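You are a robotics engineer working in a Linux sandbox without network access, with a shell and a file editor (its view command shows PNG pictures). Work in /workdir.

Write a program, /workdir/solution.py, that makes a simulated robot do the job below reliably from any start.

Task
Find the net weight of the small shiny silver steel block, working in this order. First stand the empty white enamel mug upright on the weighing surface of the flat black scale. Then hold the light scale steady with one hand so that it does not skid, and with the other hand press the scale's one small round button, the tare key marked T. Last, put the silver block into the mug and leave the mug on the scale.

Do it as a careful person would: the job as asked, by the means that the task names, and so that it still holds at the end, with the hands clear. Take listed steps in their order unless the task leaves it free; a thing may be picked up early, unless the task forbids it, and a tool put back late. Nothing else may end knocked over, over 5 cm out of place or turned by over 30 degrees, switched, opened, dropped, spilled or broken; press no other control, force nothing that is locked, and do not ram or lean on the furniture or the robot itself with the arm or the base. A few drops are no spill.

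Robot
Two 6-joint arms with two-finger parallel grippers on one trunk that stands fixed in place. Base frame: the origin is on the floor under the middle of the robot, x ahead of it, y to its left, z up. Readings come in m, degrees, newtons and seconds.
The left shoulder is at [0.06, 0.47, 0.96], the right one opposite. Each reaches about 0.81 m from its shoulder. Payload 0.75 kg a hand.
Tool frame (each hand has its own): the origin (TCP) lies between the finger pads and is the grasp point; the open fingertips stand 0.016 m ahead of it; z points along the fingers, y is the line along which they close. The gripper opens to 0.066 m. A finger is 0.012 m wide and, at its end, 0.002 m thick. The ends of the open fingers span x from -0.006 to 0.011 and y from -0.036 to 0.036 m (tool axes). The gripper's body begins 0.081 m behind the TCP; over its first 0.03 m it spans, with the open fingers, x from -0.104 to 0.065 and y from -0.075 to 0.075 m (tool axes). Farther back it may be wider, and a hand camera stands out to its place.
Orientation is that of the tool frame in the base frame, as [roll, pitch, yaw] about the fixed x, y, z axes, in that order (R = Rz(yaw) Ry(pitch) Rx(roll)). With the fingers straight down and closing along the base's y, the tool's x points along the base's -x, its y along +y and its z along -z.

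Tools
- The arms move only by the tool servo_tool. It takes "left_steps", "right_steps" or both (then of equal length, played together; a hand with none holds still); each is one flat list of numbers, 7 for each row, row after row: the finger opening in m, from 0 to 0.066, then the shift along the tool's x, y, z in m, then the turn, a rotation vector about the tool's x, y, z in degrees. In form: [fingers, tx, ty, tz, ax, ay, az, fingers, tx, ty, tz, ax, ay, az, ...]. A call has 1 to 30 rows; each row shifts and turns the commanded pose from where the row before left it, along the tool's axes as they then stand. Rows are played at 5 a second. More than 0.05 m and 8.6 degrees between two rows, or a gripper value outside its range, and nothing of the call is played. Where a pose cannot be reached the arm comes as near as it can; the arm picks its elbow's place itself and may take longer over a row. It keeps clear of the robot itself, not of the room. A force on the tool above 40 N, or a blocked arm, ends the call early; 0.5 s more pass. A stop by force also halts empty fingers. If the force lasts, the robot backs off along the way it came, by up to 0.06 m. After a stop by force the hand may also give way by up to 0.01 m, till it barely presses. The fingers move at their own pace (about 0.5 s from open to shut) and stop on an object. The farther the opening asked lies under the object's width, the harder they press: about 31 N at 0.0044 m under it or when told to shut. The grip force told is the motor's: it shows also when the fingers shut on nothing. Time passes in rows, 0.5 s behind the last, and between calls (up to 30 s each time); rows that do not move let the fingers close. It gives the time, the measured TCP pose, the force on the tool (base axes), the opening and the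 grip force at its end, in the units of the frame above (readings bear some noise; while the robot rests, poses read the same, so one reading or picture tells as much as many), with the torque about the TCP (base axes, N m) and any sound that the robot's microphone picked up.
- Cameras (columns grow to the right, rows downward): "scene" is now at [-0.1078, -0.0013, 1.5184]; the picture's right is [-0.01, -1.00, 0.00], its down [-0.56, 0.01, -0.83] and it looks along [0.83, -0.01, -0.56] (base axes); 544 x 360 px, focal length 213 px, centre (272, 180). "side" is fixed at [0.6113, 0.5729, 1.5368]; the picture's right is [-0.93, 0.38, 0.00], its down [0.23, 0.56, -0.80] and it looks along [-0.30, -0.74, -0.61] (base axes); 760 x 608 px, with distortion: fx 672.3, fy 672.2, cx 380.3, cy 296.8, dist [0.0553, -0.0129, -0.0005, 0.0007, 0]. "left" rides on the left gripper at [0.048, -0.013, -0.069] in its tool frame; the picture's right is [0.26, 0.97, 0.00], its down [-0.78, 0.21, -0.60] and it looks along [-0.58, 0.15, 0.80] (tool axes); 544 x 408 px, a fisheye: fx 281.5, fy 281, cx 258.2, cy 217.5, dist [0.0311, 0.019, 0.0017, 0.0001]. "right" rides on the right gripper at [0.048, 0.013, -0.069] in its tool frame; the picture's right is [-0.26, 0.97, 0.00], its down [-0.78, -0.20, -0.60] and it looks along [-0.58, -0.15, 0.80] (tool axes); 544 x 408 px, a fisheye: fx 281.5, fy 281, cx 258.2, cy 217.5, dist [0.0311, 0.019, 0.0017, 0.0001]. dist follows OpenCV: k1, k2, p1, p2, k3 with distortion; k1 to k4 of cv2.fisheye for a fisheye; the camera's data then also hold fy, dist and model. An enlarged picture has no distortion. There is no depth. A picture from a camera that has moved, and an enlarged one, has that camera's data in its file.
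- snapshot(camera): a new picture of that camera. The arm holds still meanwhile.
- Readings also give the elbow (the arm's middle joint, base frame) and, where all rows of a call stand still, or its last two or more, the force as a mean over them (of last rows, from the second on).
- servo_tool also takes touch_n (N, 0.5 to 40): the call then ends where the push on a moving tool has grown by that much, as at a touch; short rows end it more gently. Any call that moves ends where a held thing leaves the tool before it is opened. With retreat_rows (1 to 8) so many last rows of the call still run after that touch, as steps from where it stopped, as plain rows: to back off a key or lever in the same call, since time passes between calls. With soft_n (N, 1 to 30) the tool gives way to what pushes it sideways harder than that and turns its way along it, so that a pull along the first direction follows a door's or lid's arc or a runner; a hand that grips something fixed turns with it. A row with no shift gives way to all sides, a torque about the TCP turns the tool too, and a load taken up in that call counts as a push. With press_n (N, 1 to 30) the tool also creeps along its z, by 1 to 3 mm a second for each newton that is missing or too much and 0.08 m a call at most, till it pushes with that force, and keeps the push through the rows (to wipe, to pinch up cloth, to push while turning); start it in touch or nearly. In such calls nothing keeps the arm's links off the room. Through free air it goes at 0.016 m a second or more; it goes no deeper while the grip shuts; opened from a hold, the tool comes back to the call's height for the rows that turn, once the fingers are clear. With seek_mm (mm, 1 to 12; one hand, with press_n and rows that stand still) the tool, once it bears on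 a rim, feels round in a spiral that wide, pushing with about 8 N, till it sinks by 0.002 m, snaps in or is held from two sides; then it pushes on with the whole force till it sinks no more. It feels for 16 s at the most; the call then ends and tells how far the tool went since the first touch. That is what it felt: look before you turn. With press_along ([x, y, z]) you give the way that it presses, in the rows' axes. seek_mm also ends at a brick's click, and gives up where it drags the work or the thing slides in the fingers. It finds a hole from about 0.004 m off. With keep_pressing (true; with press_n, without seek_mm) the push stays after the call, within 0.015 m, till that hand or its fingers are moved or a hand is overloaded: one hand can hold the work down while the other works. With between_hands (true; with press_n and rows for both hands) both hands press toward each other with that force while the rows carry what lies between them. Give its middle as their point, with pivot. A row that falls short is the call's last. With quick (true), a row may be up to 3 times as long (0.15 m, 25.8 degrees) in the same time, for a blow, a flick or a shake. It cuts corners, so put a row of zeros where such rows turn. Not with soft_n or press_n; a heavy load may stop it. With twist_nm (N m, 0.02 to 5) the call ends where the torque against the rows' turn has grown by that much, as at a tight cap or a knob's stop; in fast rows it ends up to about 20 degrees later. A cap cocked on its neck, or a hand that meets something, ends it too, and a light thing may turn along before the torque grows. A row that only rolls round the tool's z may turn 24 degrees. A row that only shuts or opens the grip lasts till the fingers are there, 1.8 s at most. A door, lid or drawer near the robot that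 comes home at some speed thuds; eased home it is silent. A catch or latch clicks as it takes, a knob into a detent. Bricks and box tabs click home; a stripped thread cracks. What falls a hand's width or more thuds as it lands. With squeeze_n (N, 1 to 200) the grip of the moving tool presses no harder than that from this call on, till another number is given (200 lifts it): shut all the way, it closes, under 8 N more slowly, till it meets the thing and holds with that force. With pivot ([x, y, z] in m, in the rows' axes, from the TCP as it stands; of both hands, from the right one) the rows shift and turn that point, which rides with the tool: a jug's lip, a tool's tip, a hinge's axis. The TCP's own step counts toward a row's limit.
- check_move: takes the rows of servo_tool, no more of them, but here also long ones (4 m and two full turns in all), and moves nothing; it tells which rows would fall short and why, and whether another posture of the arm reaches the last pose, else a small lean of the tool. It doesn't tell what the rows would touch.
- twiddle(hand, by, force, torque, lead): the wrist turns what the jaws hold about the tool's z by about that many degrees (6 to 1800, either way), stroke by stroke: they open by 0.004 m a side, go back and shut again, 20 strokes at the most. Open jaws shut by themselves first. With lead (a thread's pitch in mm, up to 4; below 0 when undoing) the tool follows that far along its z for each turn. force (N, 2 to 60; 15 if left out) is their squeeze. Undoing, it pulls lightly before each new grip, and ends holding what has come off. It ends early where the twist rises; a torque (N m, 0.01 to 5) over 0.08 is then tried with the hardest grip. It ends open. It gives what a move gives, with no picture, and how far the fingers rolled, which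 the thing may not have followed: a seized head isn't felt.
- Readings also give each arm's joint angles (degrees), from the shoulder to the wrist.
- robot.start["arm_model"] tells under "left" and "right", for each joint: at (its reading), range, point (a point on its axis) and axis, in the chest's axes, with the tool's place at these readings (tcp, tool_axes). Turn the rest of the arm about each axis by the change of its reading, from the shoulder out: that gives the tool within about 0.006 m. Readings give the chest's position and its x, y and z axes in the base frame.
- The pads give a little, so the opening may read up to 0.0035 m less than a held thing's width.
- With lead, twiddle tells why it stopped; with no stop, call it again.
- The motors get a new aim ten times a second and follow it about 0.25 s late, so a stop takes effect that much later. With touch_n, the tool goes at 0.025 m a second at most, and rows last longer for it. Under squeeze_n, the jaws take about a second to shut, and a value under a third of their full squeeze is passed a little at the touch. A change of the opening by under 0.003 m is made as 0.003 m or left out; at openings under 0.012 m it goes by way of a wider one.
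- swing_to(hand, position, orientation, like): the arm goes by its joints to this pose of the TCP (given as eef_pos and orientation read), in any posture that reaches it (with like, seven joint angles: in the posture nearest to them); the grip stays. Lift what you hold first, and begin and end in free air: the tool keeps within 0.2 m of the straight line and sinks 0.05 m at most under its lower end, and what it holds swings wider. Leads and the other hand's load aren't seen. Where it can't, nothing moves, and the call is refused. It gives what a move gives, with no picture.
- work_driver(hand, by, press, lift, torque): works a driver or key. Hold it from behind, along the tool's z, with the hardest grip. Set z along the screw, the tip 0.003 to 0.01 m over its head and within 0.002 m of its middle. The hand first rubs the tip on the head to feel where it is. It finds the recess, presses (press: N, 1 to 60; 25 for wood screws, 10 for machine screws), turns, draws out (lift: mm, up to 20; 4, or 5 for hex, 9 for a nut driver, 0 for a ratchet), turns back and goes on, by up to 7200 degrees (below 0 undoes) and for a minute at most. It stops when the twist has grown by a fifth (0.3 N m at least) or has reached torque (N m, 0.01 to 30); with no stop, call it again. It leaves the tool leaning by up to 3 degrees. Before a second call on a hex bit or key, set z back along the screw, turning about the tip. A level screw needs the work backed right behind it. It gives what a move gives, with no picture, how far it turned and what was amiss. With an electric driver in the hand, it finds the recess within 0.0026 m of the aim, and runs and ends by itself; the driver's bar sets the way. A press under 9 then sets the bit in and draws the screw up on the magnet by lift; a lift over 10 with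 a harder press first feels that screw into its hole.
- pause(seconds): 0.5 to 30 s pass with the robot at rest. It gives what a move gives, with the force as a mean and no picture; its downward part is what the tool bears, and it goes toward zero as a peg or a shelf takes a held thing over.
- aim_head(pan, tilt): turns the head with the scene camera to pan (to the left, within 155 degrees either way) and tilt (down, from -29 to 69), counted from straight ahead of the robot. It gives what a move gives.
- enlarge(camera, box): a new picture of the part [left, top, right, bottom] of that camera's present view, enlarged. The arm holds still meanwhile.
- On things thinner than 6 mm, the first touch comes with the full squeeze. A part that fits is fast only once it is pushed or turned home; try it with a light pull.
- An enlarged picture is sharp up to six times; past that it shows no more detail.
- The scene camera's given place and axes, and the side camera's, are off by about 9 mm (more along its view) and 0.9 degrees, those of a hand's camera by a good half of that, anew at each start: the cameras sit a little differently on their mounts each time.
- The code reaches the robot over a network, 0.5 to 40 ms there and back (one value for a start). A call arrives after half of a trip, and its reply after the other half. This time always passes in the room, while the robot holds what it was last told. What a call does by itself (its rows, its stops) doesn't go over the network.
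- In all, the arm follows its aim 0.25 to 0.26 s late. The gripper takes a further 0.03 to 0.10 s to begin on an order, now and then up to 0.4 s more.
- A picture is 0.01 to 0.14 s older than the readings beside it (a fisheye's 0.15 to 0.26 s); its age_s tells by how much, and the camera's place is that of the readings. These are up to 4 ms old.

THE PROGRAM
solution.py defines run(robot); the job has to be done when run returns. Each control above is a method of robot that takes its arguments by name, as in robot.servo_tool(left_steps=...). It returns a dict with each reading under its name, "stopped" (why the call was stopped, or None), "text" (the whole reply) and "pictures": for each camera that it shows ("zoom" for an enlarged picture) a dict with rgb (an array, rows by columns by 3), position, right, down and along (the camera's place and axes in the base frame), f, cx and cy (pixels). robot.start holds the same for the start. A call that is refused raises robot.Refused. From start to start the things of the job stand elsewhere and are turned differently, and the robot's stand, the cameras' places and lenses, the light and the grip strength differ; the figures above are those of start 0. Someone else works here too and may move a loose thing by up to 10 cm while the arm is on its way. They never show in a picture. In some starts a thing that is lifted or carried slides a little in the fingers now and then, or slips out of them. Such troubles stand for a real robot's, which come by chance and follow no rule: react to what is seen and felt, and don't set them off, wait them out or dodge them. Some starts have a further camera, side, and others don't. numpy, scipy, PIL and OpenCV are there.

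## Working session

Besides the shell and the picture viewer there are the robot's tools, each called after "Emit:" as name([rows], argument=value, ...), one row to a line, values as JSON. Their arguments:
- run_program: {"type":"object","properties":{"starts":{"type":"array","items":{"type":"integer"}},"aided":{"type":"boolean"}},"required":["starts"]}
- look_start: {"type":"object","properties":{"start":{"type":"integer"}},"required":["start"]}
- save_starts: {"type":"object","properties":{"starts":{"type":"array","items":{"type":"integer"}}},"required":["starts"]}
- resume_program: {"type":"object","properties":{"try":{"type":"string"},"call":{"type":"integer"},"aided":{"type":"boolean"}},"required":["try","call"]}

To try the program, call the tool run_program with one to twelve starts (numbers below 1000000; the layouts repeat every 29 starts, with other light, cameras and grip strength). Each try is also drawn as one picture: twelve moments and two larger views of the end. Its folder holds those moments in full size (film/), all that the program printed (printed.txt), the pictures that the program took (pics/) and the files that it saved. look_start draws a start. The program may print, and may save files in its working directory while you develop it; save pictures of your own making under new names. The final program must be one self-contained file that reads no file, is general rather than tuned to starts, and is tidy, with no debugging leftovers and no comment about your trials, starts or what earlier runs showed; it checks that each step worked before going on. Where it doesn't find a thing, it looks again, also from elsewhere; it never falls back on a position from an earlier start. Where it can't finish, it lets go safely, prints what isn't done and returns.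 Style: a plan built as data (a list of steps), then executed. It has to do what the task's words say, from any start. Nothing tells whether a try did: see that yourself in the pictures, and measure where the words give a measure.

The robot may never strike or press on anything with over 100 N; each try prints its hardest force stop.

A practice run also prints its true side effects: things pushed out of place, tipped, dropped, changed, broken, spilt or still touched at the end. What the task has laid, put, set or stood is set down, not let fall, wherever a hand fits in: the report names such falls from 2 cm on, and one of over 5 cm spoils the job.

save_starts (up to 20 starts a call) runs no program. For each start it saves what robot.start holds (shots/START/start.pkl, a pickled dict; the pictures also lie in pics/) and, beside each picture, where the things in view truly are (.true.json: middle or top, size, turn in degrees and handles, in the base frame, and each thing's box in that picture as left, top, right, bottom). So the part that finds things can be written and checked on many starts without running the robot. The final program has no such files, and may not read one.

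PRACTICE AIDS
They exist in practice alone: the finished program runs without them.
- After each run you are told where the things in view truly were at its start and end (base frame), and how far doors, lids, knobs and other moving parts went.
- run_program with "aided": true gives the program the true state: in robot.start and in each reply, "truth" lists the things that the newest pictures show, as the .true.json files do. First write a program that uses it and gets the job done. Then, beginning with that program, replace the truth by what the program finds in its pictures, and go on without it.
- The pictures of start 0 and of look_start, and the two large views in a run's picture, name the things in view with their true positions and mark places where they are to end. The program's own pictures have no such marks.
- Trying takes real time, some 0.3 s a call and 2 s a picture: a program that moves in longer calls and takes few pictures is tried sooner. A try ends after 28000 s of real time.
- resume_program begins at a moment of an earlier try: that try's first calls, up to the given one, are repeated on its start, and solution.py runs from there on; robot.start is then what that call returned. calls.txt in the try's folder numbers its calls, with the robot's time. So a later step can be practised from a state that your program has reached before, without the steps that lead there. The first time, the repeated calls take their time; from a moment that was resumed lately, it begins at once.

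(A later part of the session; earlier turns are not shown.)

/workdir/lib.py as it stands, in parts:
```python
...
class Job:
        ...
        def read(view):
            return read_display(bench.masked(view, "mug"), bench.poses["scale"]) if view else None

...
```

View /workdir/runs/062_start1102/film.png

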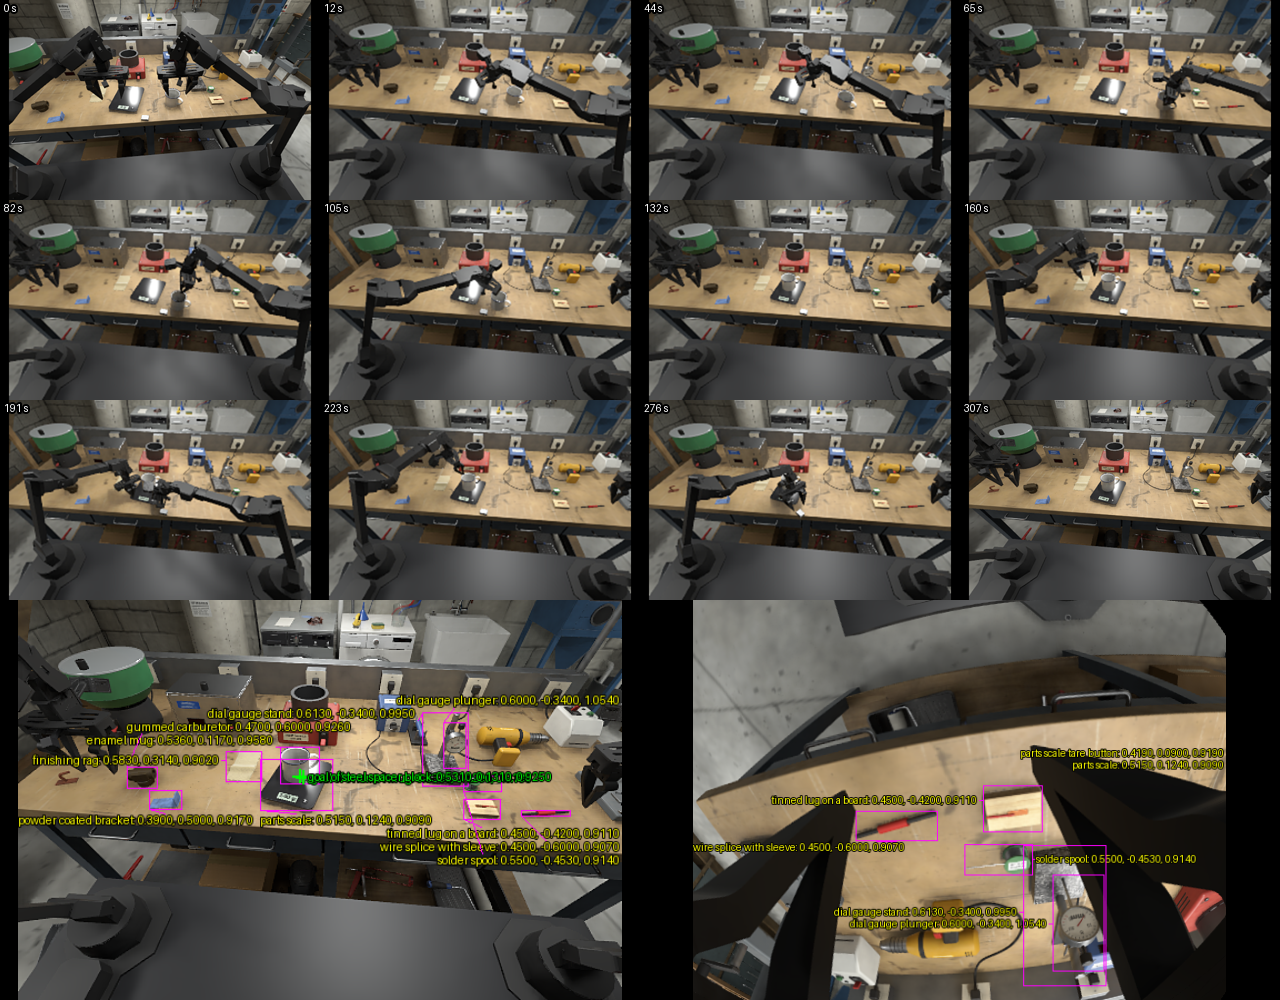

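View /workdir/runs/062_start1107/film.png

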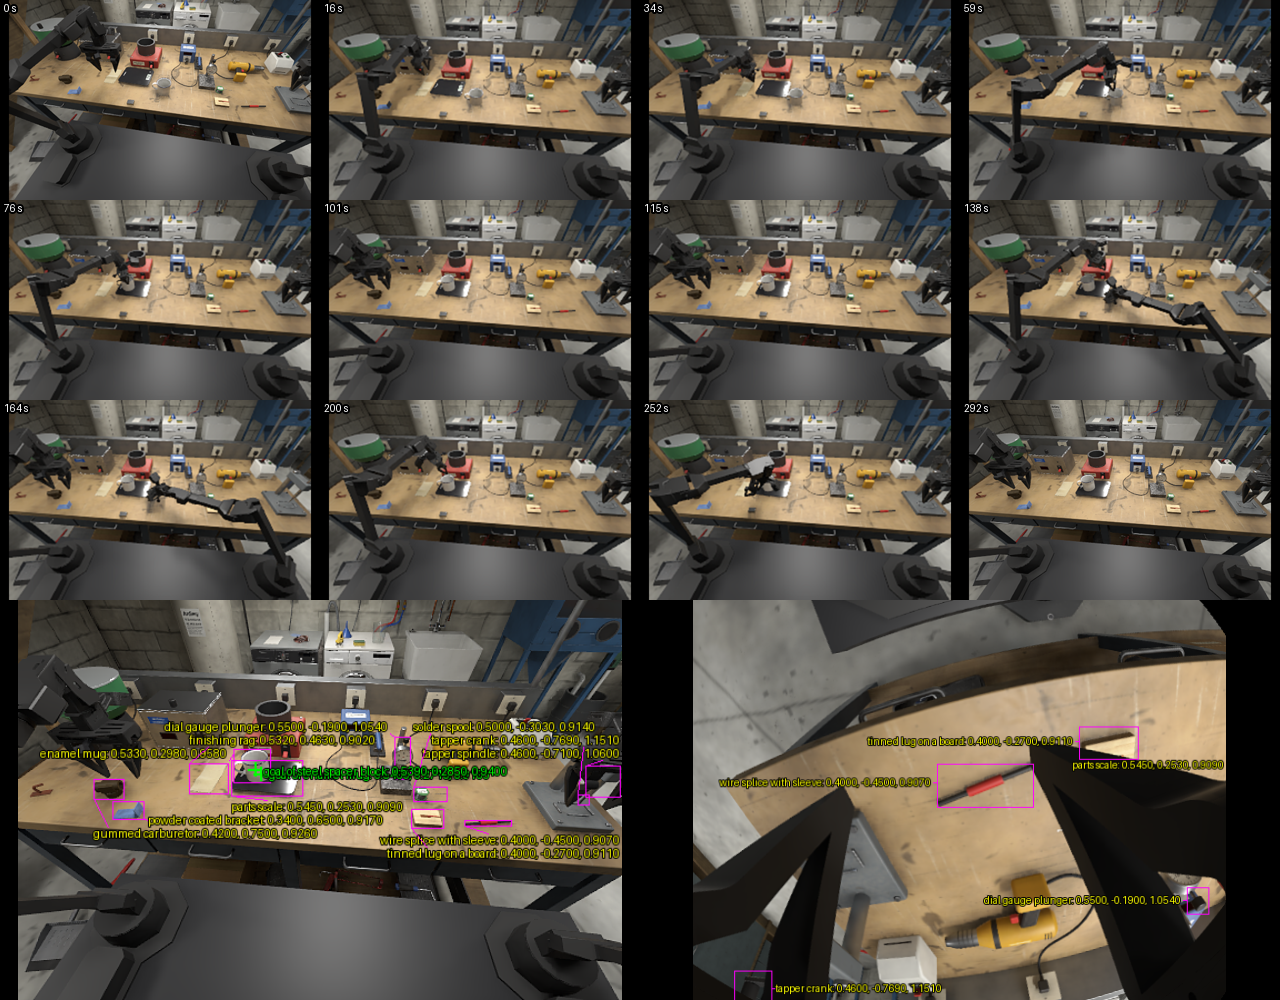

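```bash
cd /workdir && cmp lib.py solution.py && cmp solution.py runs/062_start1107/solution.py && echo same; grep -nE 'open\(|pickle|truth|np\.load|imwrite|imread|sleep|start [0-9]|TODO|debug|trial' solution.py; grep -n 'print(' solution.py; grep -n '#' solution.py | grep -v '^\S*[.+#]\{7\}' | cut -c1-150; python3 - <<'EOF'
import ast,re
s=open('/workdir/solution.py').read(); t=ast.parse(s)
names=[n.name for n in ast.walk(t) if isinstance(n,(ast.FunctionDef,ast.ClassDef))]
names+=[x.id for n in t.body if isinstance(n,ast.Assign) for tg in n.targets for x in ast.walk(tg) if isinstance(x,ast.Name)]
names+=[(a.asname or a.name) for n in t.body if isinstance(n,(ast.Import,ast.ImportFrom)) for a in n.names]
print('unused:',[n for n in set(names) if len(re.findall(r'\b'+re.escape(n)+r'\b',s))<2 and not n.startswith('__')])
EOF
```

```text
same
1670:            print(f"Trying to {left[0].words}: {trouble}")
1675:        print(f"Standing back: {trouble}")
1677:        print("Not done:", "; ".join(step.words for step in left))
1679:        print("Done; the display could not be read.")
1681:        print(f"Done; the display shows a net weight of {job.net_weight} g.")
24:# A thing's own frame lies in the middle of its top; the mug's x points along its handle.
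38:# ---------------------------------------------------------------------------------------- geometry
130:# ------------------------------------------------------------------------------------------ vision
132:WOOD_WARMTH = 0.5  # the scale's outline is sought up to this warmth only, so that red things make no edge on wood
134:# An outline of a model: a step (sign 1: higher outside, -1: higher inside) or a ridge (sign 0) of at
135:# least the given contrast in one of a view's maps.
137:# A kind of thing is sought at these yaws and in these steps; that share of its visible outline has to fit, and it
138:# may stand askew by about that tilt.
357:FONT_DOTS = np.array([[".+#".index(dot) for dot in word] for word in FONT.split()]).reshape(9, 12, 7)
447:# -------------------------------------------------------------------------------------------- arms
451:EASY_REACH, FULL_REACH = 0.572, 0.600  # from the shoulder to the wrist
457:    box_points((-0.019, -0.075, -0.102), (0.019, 0.075, -0.075), (2, 9, 2)),     # the fingers' rail
458:    box_points((0.044, 0.005, -0.094), (0.064, 0.025, -0.075)),                  # the camera
459:    box_points((-0.112, -0.025, -0.14), (-0.035, 0.025, -0.092), (4, 3, 2)),     # the bracket opposite it
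460:    box_points((-0.035, -0.035, -0.23), (0.035, 0.035, -0.11), (3, 3, 4))])      # the wrist
463:# Angles run from the base's swing over shoulder, elbow, forearm twist and wrist bend to the tool's roll.
512:    # The model; it takes one pose or a stack of them.
588:    # Looking.
616:    # Moving.
769:# ------------------------------------------------------------------------------------------- bench
906:# ---------------------------------------------------------------------------------------- planning
910:LAST_RESORT = 20  # a move that costs this much is made only if a hand-over doesn't help
911:SLIM = 0.03  # stands for the opening of fingers that come down shut
912:LEANING_REACH = 0.75  # from the shoulder to the fingertips, as seen from above
915:# Grips are tool poses in the frame of the thing that they hold. A move's goal is a tool pose in the frame of
916:# the scale, or of the mug where the block goes into it. Holds, presses and pushes are in the scale's frame too.
1132:# --------------------------------------------------------------------------------------------- job
1138:SLID = 0.002  # fingers that have shut this much farther no longer hold their load well
1139:AROUND_KEY = [0 * UP, *0.01 * ray(np.array([0, 120, 240, 60, 180, 300]) * DEG)]  # tried in turn until it clicks
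1140:RIGHTING_ARC = ((0.07, 0.068), (0.045, 0.052), (0.02, 0.037), (0, 0.022))  # inward and up from a grip on the rim
1141:FAIR_SIGHT = 35  # so many points of the mug's rim rule out a chance match
1144:# A hand's look; its spot counts from the scale, as the cameras disagree about where things are.
1158:    # Looking with the head.
1285:    # Looking with a hand.
1398:    # Handling.
1514:    # The steps.
unused: []
```

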